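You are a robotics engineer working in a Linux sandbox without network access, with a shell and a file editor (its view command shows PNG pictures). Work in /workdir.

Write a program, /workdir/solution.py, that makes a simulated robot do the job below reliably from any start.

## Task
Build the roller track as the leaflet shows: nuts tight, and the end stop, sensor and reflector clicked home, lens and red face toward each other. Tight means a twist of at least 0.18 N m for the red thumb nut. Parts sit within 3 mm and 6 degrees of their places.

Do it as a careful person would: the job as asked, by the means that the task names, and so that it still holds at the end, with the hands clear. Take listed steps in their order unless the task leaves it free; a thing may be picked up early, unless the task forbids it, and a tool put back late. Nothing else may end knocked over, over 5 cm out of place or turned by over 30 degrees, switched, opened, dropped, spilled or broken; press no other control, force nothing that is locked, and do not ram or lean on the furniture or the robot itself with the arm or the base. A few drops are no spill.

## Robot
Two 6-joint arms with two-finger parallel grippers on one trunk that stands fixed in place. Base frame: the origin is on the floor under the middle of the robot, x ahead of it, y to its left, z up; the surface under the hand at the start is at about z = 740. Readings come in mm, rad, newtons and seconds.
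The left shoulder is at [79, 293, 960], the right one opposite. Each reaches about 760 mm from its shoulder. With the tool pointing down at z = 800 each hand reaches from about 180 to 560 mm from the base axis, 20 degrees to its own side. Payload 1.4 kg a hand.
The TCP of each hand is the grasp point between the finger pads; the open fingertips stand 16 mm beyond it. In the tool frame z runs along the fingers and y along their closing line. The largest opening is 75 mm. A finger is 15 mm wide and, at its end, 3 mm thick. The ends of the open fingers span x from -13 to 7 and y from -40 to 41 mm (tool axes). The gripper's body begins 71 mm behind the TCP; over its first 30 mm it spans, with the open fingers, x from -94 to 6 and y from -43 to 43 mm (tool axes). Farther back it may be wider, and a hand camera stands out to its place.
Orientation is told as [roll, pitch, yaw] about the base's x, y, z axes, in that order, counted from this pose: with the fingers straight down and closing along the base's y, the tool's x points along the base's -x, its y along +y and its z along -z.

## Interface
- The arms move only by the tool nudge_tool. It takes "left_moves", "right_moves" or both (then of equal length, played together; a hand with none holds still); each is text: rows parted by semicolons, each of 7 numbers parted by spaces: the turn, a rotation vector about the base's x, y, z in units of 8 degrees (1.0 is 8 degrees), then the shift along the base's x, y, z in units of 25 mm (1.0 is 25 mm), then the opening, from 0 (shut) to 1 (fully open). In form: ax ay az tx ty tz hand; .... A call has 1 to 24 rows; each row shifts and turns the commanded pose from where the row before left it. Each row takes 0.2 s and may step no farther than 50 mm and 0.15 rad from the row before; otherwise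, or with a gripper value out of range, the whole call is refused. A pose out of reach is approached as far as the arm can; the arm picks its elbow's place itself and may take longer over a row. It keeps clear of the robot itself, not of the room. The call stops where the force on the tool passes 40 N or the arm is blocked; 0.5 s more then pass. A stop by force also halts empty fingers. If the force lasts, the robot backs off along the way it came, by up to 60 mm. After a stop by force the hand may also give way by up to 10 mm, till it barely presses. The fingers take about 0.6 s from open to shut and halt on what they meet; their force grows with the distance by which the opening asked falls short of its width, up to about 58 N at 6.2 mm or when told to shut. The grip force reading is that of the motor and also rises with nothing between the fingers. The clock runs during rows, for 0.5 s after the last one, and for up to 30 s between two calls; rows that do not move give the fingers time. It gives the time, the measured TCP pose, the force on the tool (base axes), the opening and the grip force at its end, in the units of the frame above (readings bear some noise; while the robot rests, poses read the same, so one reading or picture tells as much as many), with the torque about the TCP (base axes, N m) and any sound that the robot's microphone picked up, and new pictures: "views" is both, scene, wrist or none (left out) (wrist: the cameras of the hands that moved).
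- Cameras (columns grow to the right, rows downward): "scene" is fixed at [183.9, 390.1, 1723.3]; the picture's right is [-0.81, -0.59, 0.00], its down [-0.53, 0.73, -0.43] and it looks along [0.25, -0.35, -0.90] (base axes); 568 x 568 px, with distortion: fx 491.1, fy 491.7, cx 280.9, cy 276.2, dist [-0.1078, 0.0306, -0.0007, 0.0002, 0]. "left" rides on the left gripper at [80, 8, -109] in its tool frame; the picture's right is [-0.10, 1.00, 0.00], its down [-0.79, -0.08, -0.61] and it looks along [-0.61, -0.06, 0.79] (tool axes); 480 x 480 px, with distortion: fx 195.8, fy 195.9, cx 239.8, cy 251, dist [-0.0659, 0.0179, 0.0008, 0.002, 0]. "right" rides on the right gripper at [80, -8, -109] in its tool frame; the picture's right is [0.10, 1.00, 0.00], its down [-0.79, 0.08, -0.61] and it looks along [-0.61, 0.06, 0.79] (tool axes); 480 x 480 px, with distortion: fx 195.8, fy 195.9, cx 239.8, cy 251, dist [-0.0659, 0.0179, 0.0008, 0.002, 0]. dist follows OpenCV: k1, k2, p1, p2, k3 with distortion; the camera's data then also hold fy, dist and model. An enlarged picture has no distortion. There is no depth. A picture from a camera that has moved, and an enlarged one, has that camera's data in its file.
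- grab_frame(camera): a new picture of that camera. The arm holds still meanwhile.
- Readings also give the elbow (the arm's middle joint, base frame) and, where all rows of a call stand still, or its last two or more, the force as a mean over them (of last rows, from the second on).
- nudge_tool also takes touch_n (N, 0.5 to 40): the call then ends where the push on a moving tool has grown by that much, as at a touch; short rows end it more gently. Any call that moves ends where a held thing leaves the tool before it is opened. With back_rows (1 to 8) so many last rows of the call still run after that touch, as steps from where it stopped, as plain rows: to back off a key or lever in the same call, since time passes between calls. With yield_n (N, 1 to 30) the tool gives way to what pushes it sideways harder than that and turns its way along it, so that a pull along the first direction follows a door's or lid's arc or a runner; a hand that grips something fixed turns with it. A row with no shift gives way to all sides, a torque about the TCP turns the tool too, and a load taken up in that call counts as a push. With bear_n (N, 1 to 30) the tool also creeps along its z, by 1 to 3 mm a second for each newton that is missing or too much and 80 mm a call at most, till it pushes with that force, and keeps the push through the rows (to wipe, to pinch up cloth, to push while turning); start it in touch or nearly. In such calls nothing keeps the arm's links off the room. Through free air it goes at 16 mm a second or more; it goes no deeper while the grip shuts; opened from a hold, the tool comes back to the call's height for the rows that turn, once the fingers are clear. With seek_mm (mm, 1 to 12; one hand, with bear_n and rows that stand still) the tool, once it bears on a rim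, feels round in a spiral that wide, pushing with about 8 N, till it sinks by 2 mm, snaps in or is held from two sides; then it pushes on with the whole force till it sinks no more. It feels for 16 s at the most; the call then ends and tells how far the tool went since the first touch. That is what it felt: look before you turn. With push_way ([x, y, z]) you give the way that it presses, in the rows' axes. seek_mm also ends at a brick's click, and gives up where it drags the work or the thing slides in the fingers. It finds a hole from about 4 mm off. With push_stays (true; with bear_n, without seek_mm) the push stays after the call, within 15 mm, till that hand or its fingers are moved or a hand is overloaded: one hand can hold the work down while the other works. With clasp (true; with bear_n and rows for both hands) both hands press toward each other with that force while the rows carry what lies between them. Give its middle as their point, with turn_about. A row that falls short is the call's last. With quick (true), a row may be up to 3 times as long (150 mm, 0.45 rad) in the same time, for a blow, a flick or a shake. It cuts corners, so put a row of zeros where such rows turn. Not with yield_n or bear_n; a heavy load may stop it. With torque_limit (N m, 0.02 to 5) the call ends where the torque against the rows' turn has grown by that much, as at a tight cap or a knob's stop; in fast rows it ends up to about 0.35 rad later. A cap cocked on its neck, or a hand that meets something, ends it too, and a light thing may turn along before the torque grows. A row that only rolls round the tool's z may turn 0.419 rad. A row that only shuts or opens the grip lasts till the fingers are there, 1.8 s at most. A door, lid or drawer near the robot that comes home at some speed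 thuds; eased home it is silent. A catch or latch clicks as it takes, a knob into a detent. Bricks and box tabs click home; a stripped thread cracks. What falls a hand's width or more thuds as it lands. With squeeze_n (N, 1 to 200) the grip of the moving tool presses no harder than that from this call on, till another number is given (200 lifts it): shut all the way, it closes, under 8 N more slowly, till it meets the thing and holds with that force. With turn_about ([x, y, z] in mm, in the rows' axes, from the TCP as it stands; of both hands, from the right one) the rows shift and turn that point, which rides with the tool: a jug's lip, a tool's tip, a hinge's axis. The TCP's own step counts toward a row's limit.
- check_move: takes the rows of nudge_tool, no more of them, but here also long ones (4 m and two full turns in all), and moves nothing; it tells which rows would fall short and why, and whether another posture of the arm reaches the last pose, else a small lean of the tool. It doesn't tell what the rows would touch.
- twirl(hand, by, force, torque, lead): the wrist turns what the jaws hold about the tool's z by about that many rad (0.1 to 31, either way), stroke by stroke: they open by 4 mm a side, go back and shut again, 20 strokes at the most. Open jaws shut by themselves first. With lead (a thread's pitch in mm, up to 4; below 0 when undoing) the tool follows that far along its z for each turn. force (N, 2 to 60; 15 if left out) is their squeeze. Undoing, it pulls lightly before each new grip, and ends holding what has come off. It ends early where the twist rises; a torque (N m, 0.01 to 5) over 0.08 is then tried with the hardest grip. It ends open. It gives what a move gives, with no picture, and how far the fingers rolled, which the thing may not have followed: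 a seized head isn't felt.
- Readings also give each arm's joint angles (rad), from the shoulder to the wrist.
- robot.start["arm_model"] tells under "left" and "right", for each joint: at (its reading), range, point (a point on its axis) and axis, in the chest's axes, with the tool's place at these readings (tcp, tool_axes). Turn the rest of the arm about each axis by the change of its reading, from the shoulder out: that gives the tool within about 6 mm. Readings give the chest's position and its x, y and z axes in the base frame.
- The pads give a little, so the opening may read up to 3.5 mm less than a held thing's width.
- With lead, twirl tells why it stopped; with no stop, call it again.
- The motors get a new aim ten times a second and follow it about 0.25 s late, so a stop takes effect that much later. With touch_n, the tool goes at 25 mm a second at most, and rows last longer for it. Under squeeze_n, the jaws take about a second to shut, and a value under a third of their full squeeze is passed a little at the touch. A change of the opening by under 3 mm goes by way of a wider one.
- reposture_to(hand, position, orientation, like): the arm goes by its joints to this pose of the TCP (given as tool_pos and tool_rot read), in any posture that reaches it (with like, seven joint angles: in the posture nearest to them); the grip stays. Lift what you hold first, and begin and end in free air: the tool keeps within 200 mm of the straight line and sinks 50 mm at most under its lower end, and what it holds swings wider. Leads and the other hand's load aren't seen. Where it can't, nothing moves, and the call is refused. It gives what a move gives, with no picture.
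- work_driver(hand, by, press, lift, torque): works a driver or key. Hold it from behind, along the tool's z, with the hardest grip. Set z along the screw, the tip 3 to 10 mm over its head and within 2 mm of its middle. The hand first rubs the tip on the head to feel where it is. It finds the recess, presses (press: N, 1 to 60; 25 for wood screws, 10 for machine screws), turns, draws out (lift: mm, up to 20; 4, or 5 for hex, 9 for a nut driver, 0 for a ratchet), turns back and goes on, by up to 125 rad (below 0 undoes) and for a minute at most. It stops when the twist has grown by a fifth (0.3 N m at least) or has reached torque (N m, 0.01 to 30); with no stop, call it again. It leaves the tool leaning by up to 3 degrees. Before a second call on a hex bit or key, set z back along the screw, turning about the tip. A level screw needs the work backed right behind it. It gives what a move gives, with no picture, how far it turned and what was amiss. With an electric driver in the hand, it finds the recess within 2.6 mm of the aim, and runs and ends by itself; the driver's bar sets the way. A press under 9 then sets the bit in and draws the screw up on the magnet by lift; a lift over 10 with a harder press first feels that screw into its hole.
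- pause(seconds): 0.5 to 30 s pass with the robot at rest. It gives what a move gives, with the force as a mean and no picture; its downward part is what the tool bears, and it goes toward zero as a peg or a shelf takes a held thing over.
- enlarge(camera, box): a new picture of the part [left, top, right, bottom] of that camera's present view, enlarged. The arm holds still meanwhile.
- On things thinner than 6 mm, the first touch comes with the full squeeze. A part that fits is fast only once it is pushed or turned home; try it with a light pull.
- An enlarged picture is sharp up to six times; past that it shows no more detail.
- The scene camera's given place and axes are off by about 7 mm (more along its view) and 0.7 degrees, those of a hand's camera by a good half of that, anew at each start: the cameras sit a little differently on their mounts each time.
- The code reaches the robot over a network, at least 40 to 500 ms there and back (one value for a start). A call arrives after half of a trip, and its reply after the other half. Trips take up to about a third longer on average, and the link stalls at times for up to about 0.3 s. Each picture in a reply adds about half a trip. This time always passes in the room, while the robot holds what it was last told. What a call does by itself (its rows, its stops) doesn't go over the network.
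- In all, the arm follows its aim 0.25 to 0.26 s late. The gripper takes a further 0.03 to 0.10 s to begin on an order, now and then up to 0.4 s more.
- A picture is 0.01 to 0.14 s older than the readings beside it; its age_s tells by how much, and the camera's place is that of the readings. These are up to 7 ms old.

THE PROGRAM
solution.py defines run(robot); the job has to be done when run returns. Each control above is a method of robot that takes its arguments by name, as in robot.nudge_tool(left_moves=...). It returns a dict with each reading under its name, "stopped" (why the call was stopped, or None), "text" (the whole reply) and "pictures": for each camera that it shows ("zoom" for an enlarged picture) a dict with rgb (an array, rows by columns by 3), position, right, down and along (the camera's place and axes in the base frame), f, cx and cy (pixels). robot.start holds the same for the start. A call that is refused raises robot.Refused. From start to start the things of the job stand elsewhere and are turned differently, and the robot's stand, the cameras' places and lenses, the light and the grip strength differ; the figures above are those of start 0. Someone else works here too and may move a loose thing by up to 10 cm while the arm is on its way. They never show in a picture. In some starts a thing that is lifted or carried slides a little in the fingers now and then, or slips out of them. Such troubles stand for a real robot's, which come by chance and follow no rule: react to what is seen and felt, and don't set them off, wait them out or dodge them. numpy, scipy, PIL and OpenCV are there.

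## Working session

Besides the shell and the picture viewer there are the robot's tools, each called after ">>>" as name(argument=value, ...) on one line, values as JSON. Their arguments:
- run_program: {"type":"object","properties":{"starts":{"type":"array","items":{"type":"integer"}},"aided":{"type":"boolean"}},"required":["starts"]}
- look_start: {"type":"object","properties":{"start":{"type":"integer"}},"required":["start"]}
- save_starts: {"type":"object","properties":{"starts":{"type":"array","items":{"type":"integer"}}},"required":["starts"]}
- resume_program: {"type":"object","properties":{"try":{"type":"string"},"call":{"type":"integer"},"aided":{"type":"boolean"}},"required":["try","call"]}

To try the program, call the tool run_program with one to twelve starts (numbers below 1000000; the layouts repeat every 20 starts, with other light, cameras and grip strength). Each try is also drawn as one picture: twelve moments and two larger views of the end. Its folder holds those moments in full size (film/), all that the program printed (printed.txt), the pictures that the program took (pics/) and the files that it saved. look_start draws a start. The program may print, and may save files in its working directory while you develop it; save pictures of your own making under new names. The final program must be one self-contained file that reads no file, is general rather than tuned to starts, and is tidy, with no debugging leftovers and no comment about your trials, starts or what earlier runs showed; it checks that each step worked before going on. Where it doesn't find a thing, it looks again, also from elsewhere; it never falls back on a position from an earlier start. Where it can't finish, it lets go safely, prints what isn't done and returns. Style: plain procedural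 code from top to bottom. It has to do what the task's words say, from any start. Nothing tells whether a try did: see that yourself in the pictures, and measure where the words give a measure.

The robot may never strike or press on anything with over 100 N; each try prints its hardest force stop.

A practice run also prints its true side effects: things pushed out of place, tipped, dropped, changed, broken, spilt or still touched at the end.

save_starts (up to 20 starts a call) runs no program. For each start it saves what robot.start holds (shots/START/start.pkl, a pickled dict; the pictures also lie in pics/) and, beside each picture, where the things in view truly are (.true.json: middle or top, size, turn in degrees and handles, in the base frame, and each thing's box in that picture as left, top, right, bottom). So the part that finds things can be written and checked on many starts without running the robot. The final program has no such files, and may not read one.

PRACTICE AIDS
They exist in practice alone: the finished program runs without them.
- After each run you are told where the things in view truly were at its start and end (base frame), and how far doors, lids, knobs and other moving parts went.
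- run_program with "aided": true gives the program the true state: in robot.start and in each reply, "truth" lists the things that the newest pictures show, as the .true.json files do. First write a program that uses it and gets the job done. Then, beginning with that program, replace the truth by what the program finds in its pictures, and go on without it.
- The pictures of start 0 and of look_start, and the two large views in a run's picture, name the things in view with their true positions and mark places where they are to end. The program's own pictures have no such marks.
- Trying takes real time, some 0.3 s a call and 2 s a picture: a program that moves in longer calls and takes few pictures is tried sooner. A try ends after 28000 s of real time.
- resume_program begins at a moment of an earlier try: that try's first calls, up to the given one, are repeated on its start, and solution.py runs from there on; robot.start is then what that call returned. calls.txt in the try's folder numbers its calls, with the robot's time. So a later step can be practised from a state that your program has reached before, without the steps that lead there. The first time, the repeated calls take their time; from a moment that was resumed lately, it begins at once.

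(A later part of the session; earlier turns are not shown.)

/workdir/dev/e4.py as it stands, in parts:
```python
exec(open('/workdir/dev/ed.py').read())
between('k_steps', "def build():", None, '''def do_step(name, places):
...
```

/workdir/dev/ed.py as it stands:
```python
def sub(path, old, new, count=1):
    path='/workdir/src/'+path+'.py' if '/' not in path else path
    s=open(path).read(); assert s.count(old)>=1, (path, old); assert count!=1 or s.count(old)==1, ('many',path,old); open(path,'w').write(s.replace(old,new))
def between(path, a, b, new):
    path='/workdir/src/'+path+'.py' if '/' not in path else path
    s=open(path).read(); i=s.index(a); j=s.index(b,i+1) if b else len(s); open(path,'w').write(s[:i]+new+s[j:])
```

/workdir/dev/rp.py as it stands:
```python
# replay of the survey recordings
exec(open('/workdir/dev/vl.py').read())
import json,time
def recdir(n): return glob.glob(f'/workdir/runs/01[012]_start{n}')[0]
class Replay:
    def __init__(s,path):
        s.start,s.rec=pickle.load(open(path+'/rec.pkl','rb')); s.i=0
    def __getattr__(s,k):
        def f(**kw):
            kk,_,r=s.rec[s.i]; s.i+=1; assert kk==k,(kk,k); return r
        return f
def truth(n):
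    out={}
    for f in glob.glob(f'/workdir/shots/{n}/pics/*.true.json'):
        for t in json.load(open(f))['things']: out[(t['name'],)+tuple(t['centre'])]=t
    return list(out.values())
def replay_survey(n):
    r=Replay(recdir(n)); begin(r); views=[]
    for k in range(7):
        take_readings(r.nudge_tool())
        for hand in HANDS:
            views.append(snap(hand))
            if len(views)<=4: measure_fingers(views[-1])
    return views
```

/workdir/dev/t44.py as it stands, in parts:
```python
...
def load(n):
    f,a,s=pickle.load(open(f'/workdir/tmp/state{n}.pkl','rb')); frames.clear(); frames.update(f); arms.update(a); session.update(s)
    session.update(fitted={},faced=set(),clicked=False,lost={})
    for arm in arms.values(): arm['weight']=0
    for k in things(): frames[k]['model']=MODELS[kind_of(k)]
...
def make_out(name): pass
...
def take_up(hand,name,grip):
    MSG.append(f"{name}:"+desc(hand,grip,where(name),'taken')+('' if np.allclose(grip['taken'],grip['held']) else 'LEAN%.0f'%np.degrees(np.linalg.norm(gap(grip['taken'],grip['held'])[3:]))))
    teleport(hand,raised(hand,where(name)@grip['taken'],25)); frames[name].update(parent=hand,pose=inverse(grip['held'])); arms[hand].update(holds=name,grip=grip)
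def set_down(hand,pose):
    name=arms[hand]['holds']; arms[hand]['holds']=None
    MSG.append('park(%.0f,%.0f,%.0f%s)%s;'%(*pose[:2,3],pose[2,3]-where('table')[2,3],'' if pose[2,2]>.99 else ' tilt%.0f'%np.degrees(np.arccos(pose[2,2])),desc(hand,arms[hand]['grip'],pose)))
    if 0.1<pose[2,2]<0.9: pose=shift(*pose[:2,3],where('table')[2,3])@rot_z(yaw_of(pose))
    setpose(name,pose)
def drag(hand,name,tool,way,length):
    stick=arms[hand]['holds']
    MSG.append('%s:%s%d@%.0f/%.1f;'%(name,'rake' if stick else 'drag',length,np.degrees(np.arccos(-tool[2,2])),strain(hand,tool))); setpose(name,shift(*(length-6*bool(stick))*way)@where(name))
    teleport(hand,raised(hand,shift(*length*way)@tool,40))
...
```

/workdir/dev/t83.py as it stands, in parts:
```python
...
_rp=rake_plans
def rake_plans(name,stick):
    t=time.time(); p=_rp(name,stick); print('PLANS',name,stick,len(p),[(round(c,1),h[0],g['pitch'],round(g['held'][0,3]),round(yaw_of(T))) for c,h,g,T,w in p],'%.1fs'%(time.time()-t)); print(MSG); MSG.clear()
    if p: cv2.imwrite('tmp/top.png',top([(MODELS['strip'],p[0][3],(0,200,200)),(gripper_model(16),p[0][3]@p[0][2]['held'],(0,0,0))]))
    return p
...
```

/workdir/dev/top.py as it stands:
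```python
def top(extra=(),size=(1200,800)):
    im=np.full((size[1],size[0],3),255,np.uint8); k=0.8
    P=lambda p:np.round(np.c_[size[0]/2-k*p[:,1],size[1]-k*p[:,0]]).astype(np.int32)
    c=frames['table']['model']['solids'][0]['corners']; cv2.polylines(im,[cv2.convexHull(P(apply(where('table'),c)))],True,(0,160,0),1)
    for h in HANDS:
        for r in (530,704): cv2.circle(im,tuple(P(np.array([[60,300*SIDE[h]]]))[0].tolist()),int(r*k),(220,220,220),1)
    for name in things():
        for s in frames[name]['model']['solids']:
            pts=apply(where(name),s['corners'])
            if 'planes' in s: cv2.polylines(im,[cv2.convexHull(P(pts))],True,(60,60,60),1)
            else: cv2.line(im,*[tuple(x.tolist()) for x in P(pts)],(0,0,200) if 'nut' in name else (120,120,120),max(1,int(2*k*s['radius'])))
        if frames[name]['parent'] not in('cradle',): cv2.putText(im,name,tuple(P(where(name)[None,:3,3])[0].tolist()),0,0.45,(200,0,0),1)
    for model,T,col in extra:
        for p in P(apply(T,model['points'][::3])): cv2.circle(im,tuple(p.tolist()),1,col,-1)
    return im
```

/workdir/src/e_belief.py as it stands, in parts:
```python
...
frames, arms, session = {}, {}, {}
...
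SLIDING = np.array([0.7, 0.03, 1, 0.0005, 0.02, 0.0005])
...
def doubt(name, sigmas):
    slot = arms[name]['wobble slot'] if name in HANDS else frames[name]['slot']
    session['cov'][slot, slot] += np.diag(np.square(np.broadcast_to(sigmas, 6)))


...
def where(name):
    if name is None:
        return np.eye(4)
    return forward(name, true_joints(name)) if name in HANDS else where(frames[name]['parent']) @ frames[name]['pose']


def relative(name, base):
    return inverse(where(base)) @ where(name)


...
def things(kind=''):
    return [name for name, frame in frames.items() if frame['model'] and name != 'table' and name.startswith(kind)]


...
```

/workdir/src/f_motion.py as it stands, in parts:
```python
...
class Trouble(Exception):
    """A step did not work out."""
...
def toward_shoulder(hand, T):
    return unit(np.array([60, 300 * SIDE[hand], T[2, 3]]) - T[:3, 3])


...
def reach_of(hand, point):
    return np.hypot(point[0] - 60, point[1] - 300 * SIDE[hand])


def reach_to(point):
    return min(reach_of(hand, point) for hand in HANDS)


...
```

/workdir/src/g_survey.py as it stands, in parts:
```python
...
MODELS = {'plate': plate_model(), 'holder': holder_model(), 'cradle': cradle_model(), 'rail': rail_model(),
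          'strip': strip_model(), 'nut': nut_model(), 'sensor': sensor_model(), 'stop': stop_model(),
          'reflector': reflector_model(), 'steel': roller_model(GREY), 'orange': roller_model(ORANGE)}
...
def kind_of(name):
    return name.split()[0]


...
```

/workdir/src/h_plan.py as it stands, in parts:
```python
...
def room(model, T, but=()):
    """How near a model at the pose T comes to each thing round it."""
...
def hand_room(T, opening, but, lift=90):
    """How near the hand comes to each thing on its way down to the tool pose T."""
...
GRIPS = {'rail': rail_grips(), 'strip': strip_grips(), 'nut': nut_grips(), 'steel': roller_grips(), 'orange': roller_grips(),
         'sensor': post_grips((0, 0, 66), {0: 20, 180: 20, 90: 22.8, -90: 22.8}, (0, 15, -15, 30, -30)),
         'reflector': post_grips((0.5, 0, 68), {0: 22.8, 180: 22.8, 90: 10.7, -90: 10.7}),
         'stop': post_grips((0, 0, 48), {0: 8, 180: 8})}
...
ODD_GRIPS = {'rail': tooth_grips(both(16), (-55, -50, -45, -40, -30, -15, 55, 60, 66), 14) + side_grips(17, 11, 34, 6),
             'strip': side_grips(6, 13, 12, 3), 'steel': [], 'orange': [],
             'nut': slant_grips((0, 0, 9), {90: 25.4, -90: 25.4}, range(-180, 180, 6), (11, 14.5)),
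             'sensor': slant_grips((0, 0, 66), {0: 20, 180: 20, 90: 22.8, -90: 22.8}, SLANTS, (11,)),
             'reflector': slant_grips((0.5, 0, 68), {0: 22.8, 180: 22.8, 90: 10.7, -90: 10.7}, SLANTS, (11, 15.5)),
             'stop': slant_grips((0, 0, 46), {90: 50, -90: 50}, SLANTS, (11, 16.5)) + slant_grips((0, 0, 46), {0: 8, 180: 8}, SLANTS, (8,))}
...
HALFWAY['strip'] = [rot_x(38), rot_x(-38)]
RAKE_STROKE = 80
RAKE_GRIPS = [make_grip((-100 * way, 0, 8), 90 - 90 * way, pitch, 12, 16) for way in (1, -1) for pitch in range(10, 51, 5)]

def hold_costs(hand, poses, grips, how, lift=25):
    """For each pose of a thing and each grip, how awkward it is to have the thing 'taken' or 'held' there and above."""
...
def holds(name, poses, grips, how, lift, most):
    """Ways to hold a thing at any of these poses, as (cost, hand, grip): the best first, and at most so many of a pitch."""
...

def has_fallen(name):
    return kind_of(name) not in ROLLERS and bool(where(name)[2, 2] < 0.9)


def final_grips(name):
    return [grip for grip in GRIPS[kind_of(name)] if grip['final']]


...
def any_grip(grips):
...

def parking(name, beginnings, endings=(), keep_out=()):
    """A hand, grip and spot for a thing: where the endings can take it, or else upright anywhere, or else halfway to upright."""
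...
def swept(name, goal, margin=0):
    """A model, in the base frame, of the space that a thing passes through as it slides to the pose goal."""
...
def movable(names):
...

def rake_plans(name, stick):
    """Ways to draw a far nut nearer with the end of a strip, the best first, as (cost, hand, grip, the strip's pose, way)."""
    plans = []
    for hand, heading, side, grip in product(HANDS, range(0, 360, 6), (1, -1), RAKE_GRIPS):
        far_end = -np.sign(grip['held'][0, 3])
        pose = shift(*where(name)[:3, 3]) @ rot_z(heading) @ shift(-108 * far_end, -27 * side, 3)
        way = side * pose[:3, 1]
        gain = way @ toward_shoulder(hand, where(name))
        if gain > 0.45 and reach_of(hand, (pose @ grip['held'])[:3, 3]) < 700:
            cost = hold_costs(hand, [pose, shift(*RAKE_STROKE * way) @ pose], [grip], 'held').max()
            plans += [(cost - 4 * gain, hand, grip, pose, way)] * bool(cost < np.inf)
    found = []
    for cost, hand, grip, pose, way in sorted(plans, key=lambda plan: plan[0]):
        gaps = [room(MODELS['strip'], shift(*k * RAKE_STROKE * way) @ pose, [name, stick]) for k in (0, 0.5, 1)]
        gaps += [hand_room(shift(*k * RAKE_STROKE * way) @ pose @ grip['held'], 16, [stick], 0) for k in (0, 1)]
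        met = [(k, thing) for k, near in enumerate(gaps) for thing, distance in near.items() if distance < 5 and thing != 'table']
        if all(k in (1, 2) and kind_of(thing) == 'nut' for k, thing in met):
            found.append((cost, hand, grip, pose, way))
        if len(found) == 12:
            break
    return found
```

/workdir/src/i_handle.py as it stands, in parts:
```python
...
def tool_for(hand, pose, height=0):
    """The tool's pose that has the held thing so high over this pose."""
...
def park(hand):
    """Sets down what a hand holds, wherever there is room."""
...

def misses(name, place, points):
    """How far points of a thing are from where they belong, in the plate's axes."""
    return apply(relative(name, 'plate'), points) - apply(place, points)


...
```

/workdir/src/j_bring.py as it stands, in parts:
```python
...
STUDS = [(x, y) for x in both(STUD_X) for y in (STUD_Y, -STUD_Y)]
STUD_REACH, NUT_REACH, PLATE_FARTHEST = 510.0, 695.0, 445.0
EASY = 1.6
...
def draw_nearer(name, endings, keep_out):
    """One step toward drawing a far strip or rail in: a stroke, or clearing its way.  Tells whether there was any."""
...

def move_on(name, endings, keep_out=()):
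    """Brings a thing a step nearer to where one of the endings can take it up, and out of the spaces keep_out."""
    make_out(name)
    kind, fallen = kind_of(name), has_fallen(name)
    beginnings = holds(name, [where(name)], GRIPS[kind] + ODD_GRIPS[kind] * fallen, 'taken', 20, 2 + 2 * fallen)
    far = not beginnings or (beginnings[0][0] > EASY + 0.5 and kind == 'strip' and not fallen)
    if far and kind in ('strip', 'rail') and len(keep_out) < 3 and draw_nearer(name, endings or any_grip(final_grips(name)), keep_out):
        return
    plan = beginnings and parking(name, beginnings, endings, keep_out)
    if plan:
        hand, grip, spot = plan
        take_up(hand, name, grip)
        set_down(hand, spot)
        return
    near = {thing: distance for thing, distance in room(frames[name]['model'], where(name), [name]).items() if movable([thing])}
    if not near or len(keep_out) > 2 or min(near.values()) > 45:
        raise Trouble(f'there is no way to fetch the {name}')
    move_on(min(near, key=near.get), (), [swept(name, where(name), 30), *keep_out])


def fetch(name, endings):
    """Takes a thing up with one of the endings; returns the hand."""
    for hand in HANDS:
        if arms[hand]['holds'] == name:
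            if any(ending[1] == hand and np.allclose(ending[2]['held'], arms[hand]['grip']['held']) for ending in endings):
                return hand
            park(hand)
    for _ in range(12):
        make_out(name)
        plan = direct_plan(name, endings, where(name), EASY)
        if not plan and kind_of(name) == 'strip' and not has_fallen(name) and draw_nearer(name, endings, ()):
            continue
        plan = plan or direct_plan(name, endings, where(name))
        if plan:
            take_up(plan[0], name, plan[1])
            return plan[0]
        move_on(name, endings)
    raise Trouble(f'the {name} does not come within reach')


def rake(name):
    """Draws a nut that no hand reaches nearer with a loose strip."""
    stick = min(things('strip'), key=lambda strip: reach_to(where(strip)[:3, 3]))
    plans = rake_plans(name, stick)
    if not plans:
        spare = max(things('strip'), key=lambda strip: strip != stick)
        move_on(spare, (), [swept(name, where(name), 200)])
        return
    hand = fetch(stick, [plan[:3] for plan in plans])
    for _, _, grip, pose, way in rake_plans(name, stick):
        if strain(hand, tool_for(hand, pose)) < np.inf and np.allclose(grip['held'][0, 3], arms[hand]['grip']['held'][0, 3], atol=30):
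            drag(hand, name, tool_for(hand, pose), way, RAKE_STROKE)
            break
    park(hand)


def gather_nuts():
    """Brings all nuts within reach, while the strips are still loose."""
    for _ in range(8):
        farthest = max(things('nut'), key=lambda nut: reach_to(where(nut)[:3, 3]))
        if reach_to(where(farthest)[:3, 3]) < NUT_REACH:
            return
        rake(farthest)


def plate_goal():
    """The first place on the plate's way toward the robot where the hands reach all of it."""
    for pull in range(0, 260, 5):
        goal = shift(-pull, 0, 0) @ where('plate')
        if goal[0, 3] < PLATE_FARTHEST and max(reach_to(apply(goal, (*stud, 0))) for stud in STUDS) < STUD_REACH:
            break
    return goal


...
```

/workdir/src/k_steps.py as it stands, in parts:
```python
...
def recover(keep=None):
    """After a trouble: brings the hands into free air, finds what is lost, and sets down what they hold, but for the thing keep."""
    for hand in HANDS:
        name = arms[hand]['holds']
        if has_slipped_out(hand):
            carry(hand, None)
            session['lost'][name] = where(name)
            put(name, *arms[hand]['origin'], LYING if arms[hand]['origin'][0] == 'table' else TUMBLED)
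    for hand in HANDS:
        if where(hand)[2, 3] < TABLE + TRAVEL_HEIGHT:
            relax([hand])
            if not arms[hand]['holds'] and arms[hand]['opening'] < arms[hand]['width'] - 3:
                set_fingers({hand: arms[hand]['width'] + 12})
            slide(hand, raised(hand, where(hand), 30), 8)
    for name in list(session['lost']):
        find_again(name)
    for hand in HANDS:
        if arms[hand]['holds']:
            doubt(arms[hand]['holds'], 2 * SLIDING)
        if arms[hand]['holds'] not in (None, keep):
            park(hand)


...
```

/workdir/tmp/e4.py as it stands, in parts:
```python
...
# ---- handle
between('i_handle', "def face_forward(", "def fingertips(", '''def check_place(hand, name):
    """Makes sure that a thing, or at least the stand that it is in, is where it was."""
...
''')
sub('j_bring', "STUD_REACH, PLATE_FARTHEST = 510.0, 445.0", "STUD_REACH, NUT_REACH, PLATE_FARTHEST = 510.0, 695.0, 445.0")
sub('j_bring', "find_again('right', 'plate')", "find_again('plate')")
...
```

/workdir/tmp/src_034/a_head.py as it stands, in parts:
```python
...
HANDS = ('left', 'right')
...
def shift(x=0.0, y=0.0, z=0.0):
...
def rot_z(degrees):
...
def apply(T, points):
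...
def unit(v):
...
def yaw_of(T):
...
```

```bash
cd /workdir && cat > dev/t84.py <<'EOF'
import sys
N=int(sys.argv[1]); __name__='x'
exec(open('/workdir/dev/t44.py').read()); exec(open('/workdir/dev/top.py').read())
f,a,s=pickle.load(open(f'/workdir/tmp/state{N+100}.pkl','rb')); frames.clear(); frames.update(f); arms.update(a); session.update(s)
for k in things(): frames[k]['model']=MODELS[kind_of(k)]
for st in things('strip'): frames[st]['model']=None
name='nut 4'; stick='strip 1'
plans = []
for hand, heading, side, grip in product(HANDS, range(0, 360, 6), (1, -1), RAKE_GRIPS):
    far_end = -np.sign(grip['held'][0, 3])
    pose = shift(*where(name)[:3, 3]) @ rot_z(heading) @ shift(-108 * far_end, -27 * side, 3)
    way = side * pose[:3, 1]
    gain = way @ toward_shoulder(hand, where(name))
    if gain > 0.3 and reach_of(hand, (pose @ grip['held'])[:3, 3]) < 700 and far_end>0:
        cost = hold_costs(hand, [pose, shift(*RAKE_STROKE * way) @ pose], [grip], 'held').max()
        plans += [(cost - 4 * gain, hand, grip, pose, way,gain,heading,side)] * bool(cost < np.inf)
for cost, hand, grip, pose, way,gain,heading,side in sorted(plans, key=lambda plan: plan[0]):
    gaps = [room(MODELS['strip'], shift(*k * RAKE_STROKE * way) @ pose, [name, stick]) for k in (0, 0.5, 1)]
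    gaps += [hand_room(shift(*k * RAKE_STROKE * way) @ pose @ grip['held'], 16, [stick], 0) for k in (0, 1)]
    met = [(k, thing,round(distance)) for k, near in enumerate(gaps) for thing, distance in near.items() if distance < 5 and thing != 'table']
    print('%.1f'%cost,hand,grip['pitch'],heading,side,'%.2f'%gain,met)
EOF
python dev/t84.py 7 | head -70
```

```text
-1.6 right 45 312 -1 0.55 [(0, 'nut 3', -2), (4, 'plate', -9), (4, 'orange 2', 1), (4, 'rail 1', -10)]
-1.6 right 40 312 -1 0.55 [(0, 'nut 3', -2), (4, 'plate', 2), (4, 'rail 1', -9)]
-1.6 right 40 18 1 0.54 [(0, 'holder', 1), (1, 'holder', -3), (1, 'stop', -4), (2, 'holder', -3), (2, 'nut 3', -2), (4, 'holder', -2), (4, 'stop', -4)]
-1.6 right 50 24 1 0.62 [(1, 'holder', -3), (2, 'holder', -4), (2, 'stop', -3), (2, 'nut 3', -2), (4, 'holder', -2), (4, 'stop', -5)]
-1.5 right 45 18 1 0.54 [(0, 'holder', 1), (1, 'holder', -3), (1, 'stop', -4), (2, 'holder', -3), (2, 'nut 3', -2), (4, 'holder', -2), (4, 'stop', -6)]
-1.5 right 50 312 -1 0.55 [(0, 'nut 3', -2), (3, 'plate', 1), (4, 'plate', -16), (4, 'rail 1', -11)]
-1.5 right 35 318 -1 0.46 [(0, 'nut 3', -2), (2, 'holder', -3), (4, 'plate', -2), (4, 'holder', -2), (4, 'reflector', -1), (4, 'rail 1', -1)]
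-1.4 right 35 18 1 0.54 [(0, 'holder', 1), (1, 'holder', -3), (1, 'stop', -4), (2, 'holder', -3), (2, 'nut 3', -2), (4, 'holder', -2), (4, 'stop', -1)]
-1.4 right 50 306 -1 0.64 [(0, 'nut 3', -2), (1, 'nut 3', 3), (4, 'plate', -7), (4, 'rail 1', 2)]
-1.4 right 50 18 1 0.54 [(0, 'holder', 1), (1, 'holder', -3), (1, 'stop', -4), (2, 'holder', -3), (2, 'nut 3', -2), (4, 'holder', -2), (4, 'stop', -6)]
-1.4 right 30 318 -1 0.46 [(0, 'nut 3', -2), (2, 'holder', -3), (4, 'holder', -1), (4, 'reflector', -1)]
-1.4 right 35 12 1 0.45 [(0, 'holder', -3), (0, 'stop', 3), (1, 'holder', -3), (2, 'holder', -3), (2, 'nut 3', -2), (3, 'stop', -6), (4, 'holder', -2)]
-1.4 right 30 12 1 0.45 [(0, 'holder', -3), (0, 'stop', 3), (1, 'holder', -3), (2, 'holder', -3), (2, 'nut 3', -2), (3, 'stop', -6), (4, 'holder', -1)]
-1.4 right 40 318 -1 0.46 [(0, 'nut 3', -2), (2, 'holder', -3), (4, 'plate', -1), (4, 'holder', -2), (4, 'reflector', -1), (4, 'rail 1', -9)]
-1.4 right 35 312 -1 0.55 [(0, 'nut 3', -2), (4, 'plate', -5), (4, 'rail 1', -3)]
-1.3 right 45 24 1 0.62 [(1, 'holder', -3), (2, 'holder', -4), (2, 'stop', -3), (2, 'nut 3', -2), (4, 'holder', -2), (4, 'stop', -5)]
-1.3 right 40 12 1 0.45 [(0, 'holder', -3), (0, 'stop', 3), (1, 'holder', -3), (2, 'holder', -3), (2, 'nut 3', -2), (3, 'stop', -9), (4, 'holder', -2), (4, 'stop', 3)]
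-1.3 right 45 318 -1 0.46 [(0, 'nut 3', -2), (2, 'holder', -3), (3, 'plate', 5), (4, 'plate', -5), (4, 'holder', -2), (4, 'reflector', -1), (4, 'rail 1', -11)]
-1.2 right 30 324 -1 0.37 [(0, 'nut 3', -2), (2, 'holder', -3), (2, 'reflector', 1), (4, 'holder', -1), (4, 'reflector', -9)]
-1.2 right 45 12 1 0.45 [(0, 'holder', -3), (0, 'stop', 3), (1, 'holder', -3), (2, 'holder', -3), (2, 'nut 3', -2), (3, 'stop', -9), (4, 'holder', -2), (4, 'stop', -1)]
-1.2 right 25 324 -1 0.37 [(0, 'nut 3', -2), (2, 'holder', -3), (2, 'reflector', 1), (4, 'holder', -1), (4, 'reflector', -9)]
-1.2 right 50 318 -1 0.46 [(0, 'nut 3', -2), (2, 'holder', -3), (3, 'plate', -6), (4, 'plate', -12), (4, 'holder', -2), (4, 'reflector', 0), (4, 'rail 1', -11)]
-1.1 right 25 6 1 0.35 [(0, 'holder', -4), (0, 'stop', -4), (1, 'holder', -3), (2, 'holder', -3), (2, 'nut 3', -2), (3, 'holder', 3), (3, 'stop', -4), (4, 'holder', -1), (4, 'reflector', 5)]
-1.1 right 35 324 -1 0.37 [(0, 'nut 3', -2), (2, 'holder', -3), (2, 'reflector', 1), (3, 'plate', -2), (3, 'rail 1', 3), (4, 'holder', -2), (4, 'reflector', -10)]
-1.1 right 30 6 1 0.35 [(0, 'holder', -4), (0, 'stop', -4), (1, 'holder', -3), (2, 'holder', -3), (2, 'nut 3', -2), (3, 'holder', 3), (3, 'stop', -5), (4, 'holder', -1)]
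-1.1 right 50 12 1 0.45 [(0, 'holder', -3), (0, 'stop', 3), (1, 'holder', -3), (2, 'holder', -3), (2, 'nut 3', -2), (3, 'holder', 5), (3, 'stop', -9), (4, 'holder', -2), (4, 'stop', -4)]
-1.0 right 40 324 -1 0.37 [(0, 'nut 3', -2), (2, 'holder', -3), (2, 'reflector', 1), (3, 'plate', -2), (3, 'rail 1', -4), (4, 'holder', -2), (4, 'reflector', -10)]
-1.0 right 35 6 1 0.35 [(0, 'holder', -4), (0, 'stop', -4), (1, 'holder', -3), (2, 'holder', -3), (2, 'nut 3', -2), (3, 'holder', 3), (3, 'stop', -5), (4, 'holder', -2), (4, 'reflector', 5)]
-1.0 right 45 306 -1 0.64 [(0, 'nut 3', -2), (1, 'nut 3', 3), (4, 'plate', 4), (4, 'rail 1', 3)]
-1.0 right 25 12 1 0.45 [(0, 'holder', -3), (0, 'stop', 3), (1, 'holder', -3), (2, 'holder', -3), (2, 'nut 3', -2), (3, 'stop', -3), (4, 'holder', -1)]
-0.9 right 40 6 1 0.35 [(0, 'holder', -4), (0, 'stop', -4), (1, 'holder', -3), (2, 'holder', -3), (2, 'nut 3', -2), (3, 'holder', 3), (3, 'stop', -5), (4, 'holder', -2), (4, 'reflector', 5)]
-0.9 right 45 324 -1 0.37 [(0, 'nut 3', -2), (2, 'holder', -3), (2, 'reflector', 1), (3, 'plate', -4), (3, 'orange 2', 2), (3, 'rail 1', -8), (4, 'holder', -2), (4, 'reflector', -10)]
-0.9 right 25 318 -1 0.46 [(0, 'nut 3', -2), (2, 'holder', -3), (4, 'holder', -1), (4, 'reflector', -1)]
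-0.8 right 45 6 1 0.35 [(0, 'holder', -4), (0, 'stop', -4), (1, 'holder', -3), (2, 'holder', -3), (2, 'nut 3', -2), (3, 'holder', 3), (3, 'stop', -5), (4, 'holder', -2)]
-0.8 right 50 324 -1 0.37 [(0, 'nut 3', -2), (2, 'holder', -3), (2, 'reflector', 1), (3, 'plate', -11), (3, 'rail 1', -7), (4, 'plate', -5), (4, 'holder', -3), (4, 'reflector', -8)]
-0.8 right 30 18 1 0.54 [(0, 'holder', 1), (1, 'holder', -3), (1, 'stop', -4), (2, 'holder', -3), (2, 'nut 3', -2), (4, 'holder', -1), (4, 'stop', 1)]
-0.7 right 50 6 1 0.35 [(0, 'holder', -4), (0, 'stop', -4), (1, 'holder', -3), (2, 'holder', -3), (2, 'nut 3', -2), (3, 'holder', 3), (3, 'stop', -5), (4, 'holder', -2)]
-0.7 right 20 6 1 0.35 [(0, 'holder', -4), (0, 'stop', -4), (1, 'holder', -3), (2, 'holder', -3), (2, 'nut 3', -2), (3, 'holder', 3), (3, 'stop', -1), (4, 'holder', -1)]
-0.7 right 20 324 -1 0.37 [(0, 'nut 3', -2), (2, 'holder', -3), (2, 'reflector', 1), (4, 'holder', -1), (4, 'reflector', -9)]
-0.6 right 40 24 1 0.62 [(1, 'holder', -3), (2, 'holder', -4), (2, 'stop', -3), (2, 'nut 3', -2), (4, 'holder', -2), (4, 'stop', -7)]
-0.4 right 30 312 -1 0.55 [(0, 'nut 3', -2), (4, 'plate', 1)]
```

```bash
cd /workdir && python - <<'EOF'
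exec(open('dev/ed.py').read())
sub('h_plan','''def has_fallen(name):''','''def blocking(name, grips):
    """The loose things that are in the way of the best grip on a thing."""
    costs = np.min([hold_costs(hand, [where(name)], grips, 'taken')[0] for hand in HANDS], axis=0)
    for k in np.argsort(costs)[:np.isfinite(costs).sum()]:
        met = [thing for thing, distance in hand_room(where(name) @ grips[k]['taken'], grips[k]['opening'], [name]).items() if distance <= 0.5]
        if met and movable(met):
            return met
    return []


def has_fallen(name):''')
sub('h_plan','''RAKE_STROKE = 80
''','')
between('h_plan','def rake_plans(',None,'''def rake_plans(name, stick):
    """Ways to draw a far nut nearer with the end of a strip, the best first, as (cost, hand, grip, the strip's pose, way, length)."""
    plans = []
    for hand, heading, side, grip, length in product(HANDS, range(0, 360, 6), (1, -1), RAKE_GRIPS, (45, 80)):
        far_end = -np.sign(grip['held'][0, 3])
        pose = shift(*where(name)[:3, 3]) @ rot_z(heading) @ shift(-108 * far_end, -27 * side, 3)
        way = side * pose[:3, 1]
        gain = way @ toward_shoulder(hand, where(name))
        if gain > 0.45 and reach_of(hand, (pose @ grip['held'])[:3, 3]) < 700:
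            cost = hold_costs(hand, [pose, shift(*length * way) @ pose], [grip], 'held').max()
            plans += [(cost - gain * length / 20, hand, grip, pose, way, length)] * bool(cost < np.inf)
    found = []
    for plan in sorted(plans, key=lambda plan: plan[0]):
        _, hand, grip, pose, way, length = plan
        gaps = [room(MODELS['strip'], shift(*k * length * way) @ pose, [name, stick]) for k in (0, 0.5, 1)]
        gaps += [hand_room(shift(*k * length * way) @ pose @ grip['held'], 16, [stick], 0) for k in (0, 1)]
        met = [(k, thing) for k, near in enumerate(gaps) for thing, distance in near.items() if distance < 5 and thing != 'table']
        if all(k in (1, 2) and kind_of(thing) == 'nut' for k, thing in met):
            found.append(plan)
        if len(found) == 12:
            break
    return found


''')
between('j_bring','def move_on(','def fetch(','''def clear_round(name, thing, keep_out=()):
    """Moves a loose thing away from another, and from the way to that."""
    inward = min((toward_shoulder(hand, where(name)) for hand in HANDS), key=lambda way: abs(way[1]))
    move_on(thing, (), [swept(name, shift(*170 * inward) @ where(name), 110 if kind_of(name) == 'nut' else 30), *keep_out])


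def move_on(name, endings, keep_out=()):
    """Brings a thing a step nearer to where one of the endings can take it up, and out of the spaces keep_out."""
    make_out(name)
    kind, fallen = kind_of(name), has_fallen(name)
    grips = GRIPS[kind] + ODD_GRIPS[kind] * fallen
    beginnings = holds(name, [where(name)], grips, 'taken', 20, 2 + 2 * fallen)
    far = not beginnings or (beginnings[0][0] > EASY + 0.5 and kind == 'strip' and not fallen)
    if far and kind in ('strip', 'rail') and len(keep_out) < 4 and draw_nearer(name, endings or any_grip(final_grips(name)), keep_out):
        return
    plan = beginnings and parking(name, beginnings, endings, keep_out)
    if plan:
        hand, grip, spot = plan
        take_up(hand, name, grip)
        set_down(hand, spot)
        return
    in_front = blocking(name, grips) if len(keep_out) < 4 else []
    if not in_front:
        raise Trouble(f'there is no way to fetch the {name}')
    clear_round(name, in_front[0], keep_out)


''')
between('j_bring','def rake(','def plate_goal(','''def rake(name):
    """One step toward drawing in a nut that no hand reaches: a stroke with a loose strip, or clearing the way for it."""
    stick = min(things('strip'), key=lambda strip: reach_to(where(strip)[:3, 3]))
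    plans = rake_plans(name, stick)
    if not plans:
        near = {thing: np.linalg.norm(apply(relative(thing, name), frames[thing]['model']['points']), axis=1).min()
                for thing in things() if movable([thing]) and thing not in (name, stick)}
        clear_round(name, min(near, key=near.get))
        return
    hand = fetch(stick, [plan[:3] for plan in plans])
    for _, side, grip, pose, way, length in rake_plans(name, stick):
        if side == hand and np.allclose(grip['held'], arms[hand]['grip']['held']):
            drag(hand, name, tool_for(hand, pose), way, length)
            break
    park(hand)


def gather_nuts():
    """Brings all nuts within reach, while the strips are still loose."""
    for _ in range(14):
        reaches = {nut: reach_to(where(nut)[:3, 3]) for nut in things('nut')}
        far = [nut for nut in reaches if reaches[nut] > NUT_REACH]
        if not far:
            return
        rake(min(far, key=reaches.get))


''')
sub('dev/t83.py',"for c,h,g,T,w in p]","for c,h,g,T,w,l in p]")
EOF
sed -i 's/round(yaw_of(T)))/round(yaw_of(T)),l)/' dev/t83.py; python dev/t82.py 10 >/dev/null & python dev/t83.py 7; wait;  python dev/t83.py 10
```

```text
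PLANS nut 4 strip 1 0 [] 1.7s
[]
PLANS nut 4 strip 1 0 [] 1.1s
[]
PLANS nut 4 strip 1 0 [] 1.2s
['nut 3:r47/1.9', 'park(610,-140,0)r47/0.1;']
PLANS nut 4 strip 1 0 [] 1.2s
['strip 1:r0/0.7', 'park(490,-540,0)r0/0.0;']
PLANS nut 4 strip 1 0 [] 1.2s
['strip 2:drag40@14/1.1;']
PLANS nut 4 strip 2 12 [(np.float64(-1.6), 'r', 40, 108, -150, 80), (np.float64(-1.6), 'r', 40, -108, 30, 80), (np.float64(-1.5), 'r', 45, 108, -150, 80), (np.float64(-1.5), 'r', 45, -108, 30, 80), (np.float64(-1.5), 'r', 35, -107, 30, 80), (np.float64(-1.5), 'r', 35, 107, -150, 80), (np.float64(-1.5), 'r', 45, -108, 36, 80), (np.float64(-1.5), 'r', 45, 108, -144, 80), (np.float64(-1.0), 'r', 40, 108, -144, 80), (np.float64(-1.0), 'r', 40, -108, 36, 80), (np.float64(-0.9), 'r', 30, 106, -150, 80), (np.float64(-0.9), 'r', 30, -106, 30, 80)] 0.7s
['strip 2:r0/0.1LEAN7', 'park(510,-480,0)r0/0.0;']
PLANS nut 4 strip 2 12 [(np.float64(-1.6), 'r', 40, 108, -150, 80), (np.float64(-1.6), 'r', 40, -108, 30, 80), (np.float64(-1.5), 'r', 45, 108, -150, 80), (np.float64(-1.5), 'r', 45, -108, 30, 80), (np.float64(-1.5), 'r', 35, -107, 30, 80), (np.float64(-1.5), 'r', 35, 107, -150, 80), (np.float64(-1.5), 'r', 45, -108, 36, 80), (np.float64(-1.5), 'r', 45, 108, -144, 80), (np.float64(-1.0), 'r', 40, 108, -144, 80), (np.float64(-1.0), 'r', 40, -108, 36, 80), (np.float64(-0.9), 'r', 30, 106, -150, 80), (np.float64(-0.9), 'r', 30, -106, 30, 80)] 0.6s
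['strip 2:r35/0.1']
PLANS nut 4 strip 1 12 [(np.float64(-1.3), 'r', 45, 108, -132, 80), (np.float64(-1.3), 'r', 45, -108, 48, 80), (np.float64(-0.9), 'r', 40, 108, -138, 45), (np.float64(-0.9), 'r', 40, -108, 42, 45), (np.float64(-0.8), 'r', 45, -108, 42, 45), (np.float64(-0.8), 'r', 45, 108, -138, 45), (np.float64(-0.8), 'r', 35, 107, -138, 45), (np.float64(-0.8), 'r', 35, -107, 42, 45), (np.float64(-0.5), 'r', 40, 108, -132, 80), (np.float64(-0.5), 'r', 40, -108, 48, 80), (np.float64(-0.4), 'r', 30, -106, 42, 45), (np.float64(-0.4), 'r', 30, 106, -138, 45)] 1.9s
['nut 4:rake80@35/0.3;', 'park(550,-480,0)r35/0.1;']
PLANS nut 4 strip 1 12 [(np.float64(-1.3), 'r', 45, 108, -132, 80), (np.float64(-1.3), 'r', 45, -108, 48, 80), (np.float64(-0.9), 'r', 40, 108, -138, 45), (np.float64(-0.9), 'r', 40, -108, 42, 45), (np.float64(-0.8), 'r', 45, -108, 42, 45), (np.float64(-0.8), 'r', 45, 108, -138, 45), (np.float64(-0.8), 'r', 35, 107, -138, 45), (np.float64(-0.8), 'r', 35, -107, 42, 45), (np.float64(-0.5), 'r', 40, 108, -132, 80), (np.float64(-0.5), 'r', 40, -108, 48, 80), (np.float64(-0.4), 'r', 30, -106, 42, 45), (np.float64(-0.4), 'r', 30, 106, -138, 45)] 1.9s
['strip 1:r45/0.9']
['nut 4:rake80@45/1.0;', 'park(530,-520,0)r45/0.1;']
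[[730.0, -208.0, 747.0], [794.0, -309.0, 747.0], [404.0, -429.0, 747.0], [515.0, -432.0, 747.0]]Traceback (most recent call last):
  File "/workdir/dev/t83.py", line 11, in <module>
    gather_nuts(); print(MSG)
    ~~~~~~~~~~~^^
  File "src", line 2239, in gather_nuts
  File "src", line 2222, in rake
  File "src", line 2171, in clear_round
  File "src", line 2191, in move_on
x.Trouble: there is no way to fetch the nut 3
```

```bash
cd /workdir && python - <<'EOF'
exec(open('dev/ed.py').read())
between('j_bring','def gather_nuts(','def plate_goal(','''def gather_nuts():
    """Brings all nuts within reach, while the strips are still loose."""
    for _ in range(14):
        far = [nut for nut in things('nut') if not has_fallen(nut)
               and min(hold_costs(hand, [where(nut)], GRIPS['nut'], 'taken').min() for hand in HANDS) > EASY + 0.7]
        if not far:
            return
        rake(min(far, key=lambda nut: reach_to(where(nut)[:3, 3])))


''')
sub('j_bring','STUD_REACH, NUT_REACH, PLATE_FARTHEST = 510.0, 695.0, 445.0','STUD_REACH, PLATE_FARTHEST = 510.0, 445.0')
EOF
sed -i 's/\[(round(c,1),h\[0\]\(.*\) for c,h,g,T,w,l in p\]/[(float(round(c,1)),h[0]\1 for c,h,g,T,w,l in p[:4]]/' dev/t83.py; python dev/t83.py 7 2>&1
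```

```text
PLANS nut 3 strip 1 0 [] 2.0s
[]
Traceback (most recent call last):
  File "/workdir/dev/t83.py", line 11, in <module>
    gather_nuts(); print(MSG)
    ~~~~~~~~~~~^^
  File "src", line 2239, in gather_nuts
  File "src", line 2222, in rake
  File "src", line 2171, in clear_round
  File "src", line 2191, in move_on
x.Trouble: there is no way to fetch the nut 4
```

```bash
cd /workdir && python - <<'EOF'
exec(open('dev/ed.py').read())
between('h_plan','def rake_plans(',None,'''def too_far(nut):
    return not has_fallen(nut) and min(hold_costs(hand, [where(nut)], GRIPS['nut'], 'taken').min() for hand in HANDS) > 2.3


def rake_plans(name, stick):
    """Ways to draw a far nut nearer with the end of a strip, the best first.

    Each is a cost, a hand, its grip, the strip's pose, the stroke, and the things that are in the way."""
    plans, found = [], []
    for hand, heading, side, grip, length in product(HANDS, range(0, 360, 6), (1, -1), RAKE_GRIPS, (45, 80)):
        far_end = -np.sign(grip['held'][0, 3])
        pose = shift(*where(name)[:3, 3]) @ rot_z(heading) @ shift(-108 * far_end, -27 * side, 3)
        stroke = length * side * pose[:3, 1]
        gain = stroke @ toward_shoulder(hand, where(name))
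        if gain > 0.45 * length and reach_of(hand, (pose @ grip['held'])[:3, 3]) < 700:
            cost = hold_costs(hand, [pose, shift(*stroke) @ pose], [grip], 'held').max()
            plans += [(cost - gain / 20, hand, grip, pose, stroke)] * bool(cost < np.inf)
    for cost, hand, grip, pose, stroke in sorted(plans, key=lambda plan: plan[0]):
        gaps = [room(MODELS['strip'], shift(*k * stroke) @ pose, [name, stick] + things('nut') * bool(k)) for k in (0, 0.5, 1)]
        gaps += [hand_room(shift(*k * stroke) @ pose @ grip['held'], 16, [stick], 0) for k in (0, 1)]
        met = sorted({thing for near in gaps for thing, distance in near.items() if distance < 5 and thing != 'table'})
        if movable(met) and not any(kind_of(thing) == 'nut' and too_far(thing) for thing in met):
            found.append((cost + 5 * len(met), hand, grip, pose, stroke, met))
    return sorted(found, key=lambda plan: plan[0])


''')
between('j_bring','def rake(','def plate_goal(','''def rake(name, stick, plans):
    """Draws a nut that no hand reaches a stroke nearer with a loose strip."""
    hand = fetch(stick, [plan[:3] for plan in plans if not plan[5]][:16])
    for _, side, grip, pose, stroke, met in rake_plans(name, stick):
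        if side == hand and not met and np.allclose(grip['held'], arms[hand]['grip']['held']):
            drag(hand, name, tool_for(hand, pose), unit(stroke), np.linalg.norm(stroke))
            break
    park(hand)


def gather_nuts():
    """Brings all nuts within reach, while the strips are still loose."""
    for _ in range(14):
        stick = min(things('strip'), key=lambda strip: reach_to(where(strip)[:3, 3]))
        options = [(nut, plans) for nut in things('nut') if too_far(nut) for plans in [rake_plans(nut, stick)] if plans]
        if not options:
            return
        nut, plans = min(options, key=lambda option: option[1][0][0])
        if plans[0][5]:
            move_on(plans[0][5][0], (), [swept(nut, shift(-150, 0, 0) @ where(nut), 130)])
        else:
            rake(nut, stick, plans)


''')
between('j_bring','def clear_round(','def move_on(','')
sub('j_bring','''    clear_round(name, in_front[0], keep_out)
''','''    move_on(in_front[0], (), [swept(name, shift(-150, 0, 0) @ where(name), 40), *keep_out])
''')
sub('dev/t83.py','''[(float(round(c,1)),h[0],g['pitch'],round(g['held'][0,3]),round(yaw_of(T)),l) for c,h,g,T,w,l in p[:4]]''','''[(float(round(c,1)),h[0],g['pitch'],round(yaw_of(T)),w.round(),l) for c,h,g,T,w,l in p[:2]]''')
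EOF
python dev/t83.py 10 > tmp/o10 2>&1 & python dev/t83.py 7 2>&1; wait; cat tmp/o10
```

```text
PLANS nut 3 strip 1 18 [(3.3, 'r', 30, 132, array([-59., -54.,   0.]), ['strip 2']), (3.3, 'r', 30, -48, array([-59., -54.,  -0.]), ['strip 2'])] 2.1s
[]
PLANS nut 4 strip 1 0 [] 1.9s
[]
PLANS nut 3 strip 1 18 [(3.3, 'r', 30, 132, array([-59., -54.,   0.]), ['strip 2']), (3.3, 'r', 30, -48, array([-59., -54.,  -0.]), ['strip 2'])] 2.5s
['strip 1:r10/1.7LEAN13', 'park(570,-160,0)r10/0.7;']
PLANS nut 4 strip 1 0 [] 1.3s
[]
PLANS nut 3 strip 1 18 [(3.3, 'r', 30, 132, array([-59., -54.,   0.]), ['strip 2']), (3.3, 'r', 30, -48, array([-59., -54.,  -0.]), ['strip 2'])] 2.1s
['strip 2:drag40@35/1.4;']
PLANS nut 4 strip 1 0 [] 1.7s
[]
PLANS nut 3 strip 1 18 [(-0.1, 'r', 40, -54, array([-36., -26.,  -0.]), []), (-0.1, 'r', 40, 126, array([-36., -26.,   0.]), [])] 2.0s
['strip 2:drag20@26/1.0;']
PLANS nut 4 strip 1 0 [] 1.2s
[]
PLANS nut 3 strip 1 18 [(-0.1, 'r', 40, -54, array([-36., -26.,  -0.]), []), (-0.1, 'r', 40, 126, array([-36., -26.,   0.]), [])] 2.0s
['strip 1:drag20@11/0.1;', 'strip 1:r40/0.2', 'park(610,-140,0)r40/0.3;', 'strip 1:r40/0.2']
PLANS nut 4 strip 1 10 [(4.3, 'r', 40, 132, array([-33., -30.,   0.]), ['strip 2']), (4.3, 'r', 40, -48, array([-33., -30.,  -0.]), ['strip 2'])] 1.3s
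['nut 3:rake45@40/1.0;', 'park(610,-140,0)r40/0.2;']
PLANS nut 4 strip 2 10 [(-0.7, 'r', 40, 132, array([-33., -30.,   0.]), []), (-0.7, 'r', 40, -48, array([-33., -30.,  -0.]), [])] 1.2s
['strip 2:r20/0.3LEAN13', 'park(430,-560,0)r20/0.1;']
PLANS nut 4 strip 2 10 [(-0.7, 'r', 40, 132, array([-33., -30.,   0.]), []), (-0.7, 'r', 40, -48, array([-33., -30.,  -0.]), [])] 1.1s
['strip 2:drag40@8/0.0;', 'strip 2:r30/0.2']
PLANS nut 4 strip 2 12 [(4.2, 'r', 45, -60, array([-69., -40.,  -0.]), ['nut 3']), (4.2, 'r', 45, 120, array([-69., -40.,   0.]), ['nut 3'])] 1.4s
['nut 4:rake45@30/0.2;', 'park(390,200,0)r30/0.3;']
PLANS nut 4 strip 2 12 [(4.2, 'r', 45, -60, array([-69., -40.,  -0.]), ['nut 3']), (4.2, 'r', 45, 120, array([-69., -40.,   0.]), ['nut 3'])] 1.4s
['nut 3:r47/0.5', 'park(610,-340,0)r47/0.0;']
PLANS nut 4 strip 2 12 [(-0.4, 'r', 25, -48, array([-33., -30.,  -0.]), []), (-0.4, 'r', 25, 132, array([-33., -30.,   0.]), [])] 1.4s
['nut 3:r30/0.0', 'park(570,-340,0)r30/0.0;']
PLANS nut 4 strip 2 12 [(-0.4, 'r', 25, -48, array([-33., -30.,  -0.]), []), (-0.4, 'r', 25, 132, array([-33., -30.,   0.]), [])] 1.4s
['strip 2:r25/0.3']
PLANS nut 4 strip 2 14 [(-0.6, 'r', 35, -60, array([-39., -23.,  -0.]), []), (-0.6, 'r', 35, 120, array([-39., -22.,   0.]), [])] 1.9s
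['nut 4:rake45@25/0.5;', 'park(390,200,0)r25/0.3;']
PLANS nut 4 strip 2 14 [(-0.6, 'r', 35, -60, array([-39., -23.,  -0.]), []), (-0.6, 'r', 35, 120, array([-39., -22.,   0.]), [])] 1.9s
['strip 2:r30/0.3']
['nut 4:rake44@30/1.1;', 'park(390,200,0)r30/0.3;']
[[783.0, -470.0, 747.0], [459.0, -390.0, 747.0], [378.0, -319.0, 747.0], [757.0, -418.0, 747.0]]
PLANS nut 4 strip 1 34 [(3.4, 'r', 50, 36, array([-47.,  65.,   0.]), ['strip 2']), (3.4, 'r', 50, -144, array([-47.,  65.,  -0.]), ['strip 2'])] 1.1s
[]
PLANS nut 4 strip 1 34 [(3.4, 'r', 50, 36, array([-47.,  65.,   0.]), ['strip 2']), (3.4, 'r', 50, -144, array([-47.,  65.,  -0.]), ['strip 2'])] 1.1s
['strip 1:r0/0.7', 'park(490,-540,0)r0/0.0;']
PLANS nut 4 strip 1 34 [(3.4, 'r', 50, 36, array([-47.,  65.,   0.]), ['strip 2']), (3.4, 'r', 50, -144, array([-47.,  65.,  -0.]), ['strip 2'])] 1.7s
['strip 2:drag40@14/1.1;']
PLANS nut 4 strip 2 34 [(-1.6, 'r', 40, -150, array([-40.,  69.,  -0.]), []), (-1.6, 'r', 40, 30, array([-40.,  69.,   0.]), [])] 1.0s
['strip 2:r0/0.1LEAN7', 'park(510,-480,0)r0/0.0;']
PLANS nut 4 strip 2 34 [(-1.6, 'r', 40, -150, array([-40.,  69.,  -0.]), []), (-1.6, 'r', 40, 30, array([-40.,  69.,   0.]), [])] 1.1s
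['strip 2:r35/0.1']
PLANS nut 4 strip 1 22 [(-1.3, 'r', 45, -132, array([-59.,  54.,  -0.]), []), (-1.3, 'r', 45, 48, array([-59.,  54.,   0.]), [])] 2.0s
['nut 4:rake80@35/0.3;', 'park(550,-480,0)r35/0.1;']
PLANS nut 4 strip 1 22 [(-1.3, 'r', 45, -132, array([-59.,  54.,  -0.]), []), (-1.3, 'r', 45, 48, array([-59.,  54.,   0.]), [])] 2.0s
['strip 1:r45/0.9']
['nut 4:rake80@45/1.0;', 'park(530,-520,0)r45/0.1;']
[[730.0, -208.0, 747.0], [794.0, -309.0, 747.0], [404.0, -429.0, 747.0], [515.0, -432.0, 747.0]]
```

```bash
cd /workdir && python - <<'EOF'
exec(open('dev/ed.py').read())
between('j_bring','def rake(','def plate_goal(','''def rake(name, stick, plans):
    """Draws a nut that no hand reaches a stroke nearer with a loose strip."""
    hand = fetch(stick, [plan[:3] for plan in plans if not plan[5]])
    for _, side, grip, pose, stroke, met in rake_plans(name, stick):
        if side == hand and not met and np.allclose(grip['held'], arms[hand]['grip']['held']):
            drag(hand, name, tool_for(hand, pose), unit(stroke), np.linalg.norm(stroke))
            return


def gather_nuts():
    """Brings all nuts within reach, while the strips are still loose."""
    for _ in range(14):
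        stick = min(things('strip'), key=lambda strip: reach_to(where(strip)[:3, 3]) * (frames[strip]['parent'] not in HANDS))
        options = [(nut, plans) for nut in things('nut') if too_far(nut) for plans in [rake_plans(nut, stick)] if plans]
        if not options:
            break
        nut, plans = min(options, key=lambda option: option[1][0][0])
        if plans[0][5]:
            empty_hands()
            move_on(plans[0][5][0], (), [swept(nut, shift(-150, 0, 0) @ where(nut), 130)])
        else:
            rake(nut, stick, plans)
    empty_hands()


''')
sub('i_handle','''def misses(name, place, points):''','''def empty_hands(keep=None):
    for hand in HANDS:
        if arms[hand]['holds'] not in (None, keep):
            park(hand)


def misses(name, place, points):''')
sub('k_steps','''            doubt(arms[hand]['holds'], 2 * SLIDING)
        if arms[hand]['holds'] not in (None, keep):
            park(hand)
''','''            doubt(arms[hand]['holds'], 2 * SLIDING)
    empty_hands(keep)
''')
EOF
(python dev/t44.py 0 1 2 3 4 5 6 7 8 9 > tmp/t44a.txt 2>&1 &); timeout 575 python dev/t44.py 10 11 12 13 14 15 16 17 18 19 > tmp/t44b.txt 2>&1; cat tmp/t44a.txt tmp/t44b.txt | cut -c1-420
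```

```text
L 0 plate [429. -89.] 0
     rail 1:l40/2.3 -> l40/0.2
     35 s
L 1 plate [442.  57.] 4
     strip 2:drag80@44/0.1; nut 3:r30/0.1 park(610,-140,0)r30/0.0; strip 2:drag60@23/0.1; strip 2:r10/1.2 -> r10/0.3
     48 s
L 2 plate [441. -68.] 2
     strip 2:drag40@50/1.2; nut 1:r30/0.1 park(510,-280,0)r30/0.1; nut 4:r40/0.0 park(490,-540,0)r40/0.0; strip 2:drag80@44/0.2; strip 2:drag60@26/0.1; strip 2:r20/0.8 -> r20/0.1
     50 s
L 3 plate [441.  74.] 2
     nut 2:r0/0.0 park(370,-280,0)r0/0.0; strip 1:drag40@20/0.0; nut 4:r15/0.0 park(510,-480,0)r15/0.0; strip 1:drag20@11/0.0; strip 1:r30/0.5 -> r30/0.3
     61 s
L 4 plate [445. -35.] 2
     42 s
L 5 plate [444.  32.] 0
     35 s
L 6 plate [435. -84.] 2
     35 s
L 7 plate [ 414. -139.] 4
    GATHER strip 1:r10/1.7LEAN13 park(570,-160,0)r10/0.7; strip 2:drag40@35/1.4; strip 2:drag20@26/1.0; strip 1:drag20@11/0.1; strip 1:r40/0.2 park(610,-140,0)r40/0.3; strip 1:r40/0.2 nut 3:rake45@40/1.0; park(610,-140,0)r40/0.2; strip 2:r20/0.3LEAN13 park(430,-560,0)r20/0.1; strip 2:drag40@8/0.0; strip 2:r30/0.2 nut 4:rake45@30/0.2; park(390,200,0)r30/0.3; nut 3:r47/0.5 park(610,-340,0)r47/0.0; nut 3:r30/0.0 park(57
     157 s
L 10 plate [441.  16.] 0
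    GATHER strip 1:r0/0.7 park(490,-540,0)r0/0.0; strip 2:drag40@14/1.1; strip 2:r0/0.1LEAN7 park(510,-480,0)r0/0.0; strip 2:r35/0.1 nut 4:rake80@35/0.3; nut 4:rake45@35/0.3; park(550,-480,0)r35/0.1; [365, 471, 674, 672]
     !!!there is no way to fetch the nut 4
     64 s
L 11 plate [441.  20.] 2
     47 s
L 12 plate [443. -28.] 4
     strip 2:drag40@35/0.0; nut 2:r30/0.0 park(590,-200,0)r30/0.0; strip 2:drag60@26/0.0; strip 2:r0/0.1LEAN7 -> r0/0.0
     51 s
L 13 plate [441.  17.] 2
     46 s
L 14 plate [440.  63.] 2
     nut 3:r15/0.0 park(370,-200,0)r15/0.0; nut 4:r0/0.0 park(530,-460,0)r0/0.0; strip 1:drag40@17/0.0; strip 1:r20/0.7 -> r20/0.9
     42 s
L 15 plate [440. -75.] 4
     43 s
L 16 plate [430.  84.] 0
     nut 1:r0/0.0 park(330,-220,0)r0/0.0; nut 2:r0/0.0 park(470,-440,0)r0/0.0; strip 1:drag40@11/0.0; strip 1:r30/0.5 -> r30/0.3
     sensor:r45/0.2 park(550,-480,0)r45/0.0; strip 2:drag80@44/0.1; strip 2:drag60@23/0.0; strip 2:r10/0.8 -> r10/0.2
     48 s
L 17 plate [431. -86.] 4
     55 s
L 18 plate [442.  14.] 0
     42 s
L 19 plate [444. -28.] 2
     38 s
```

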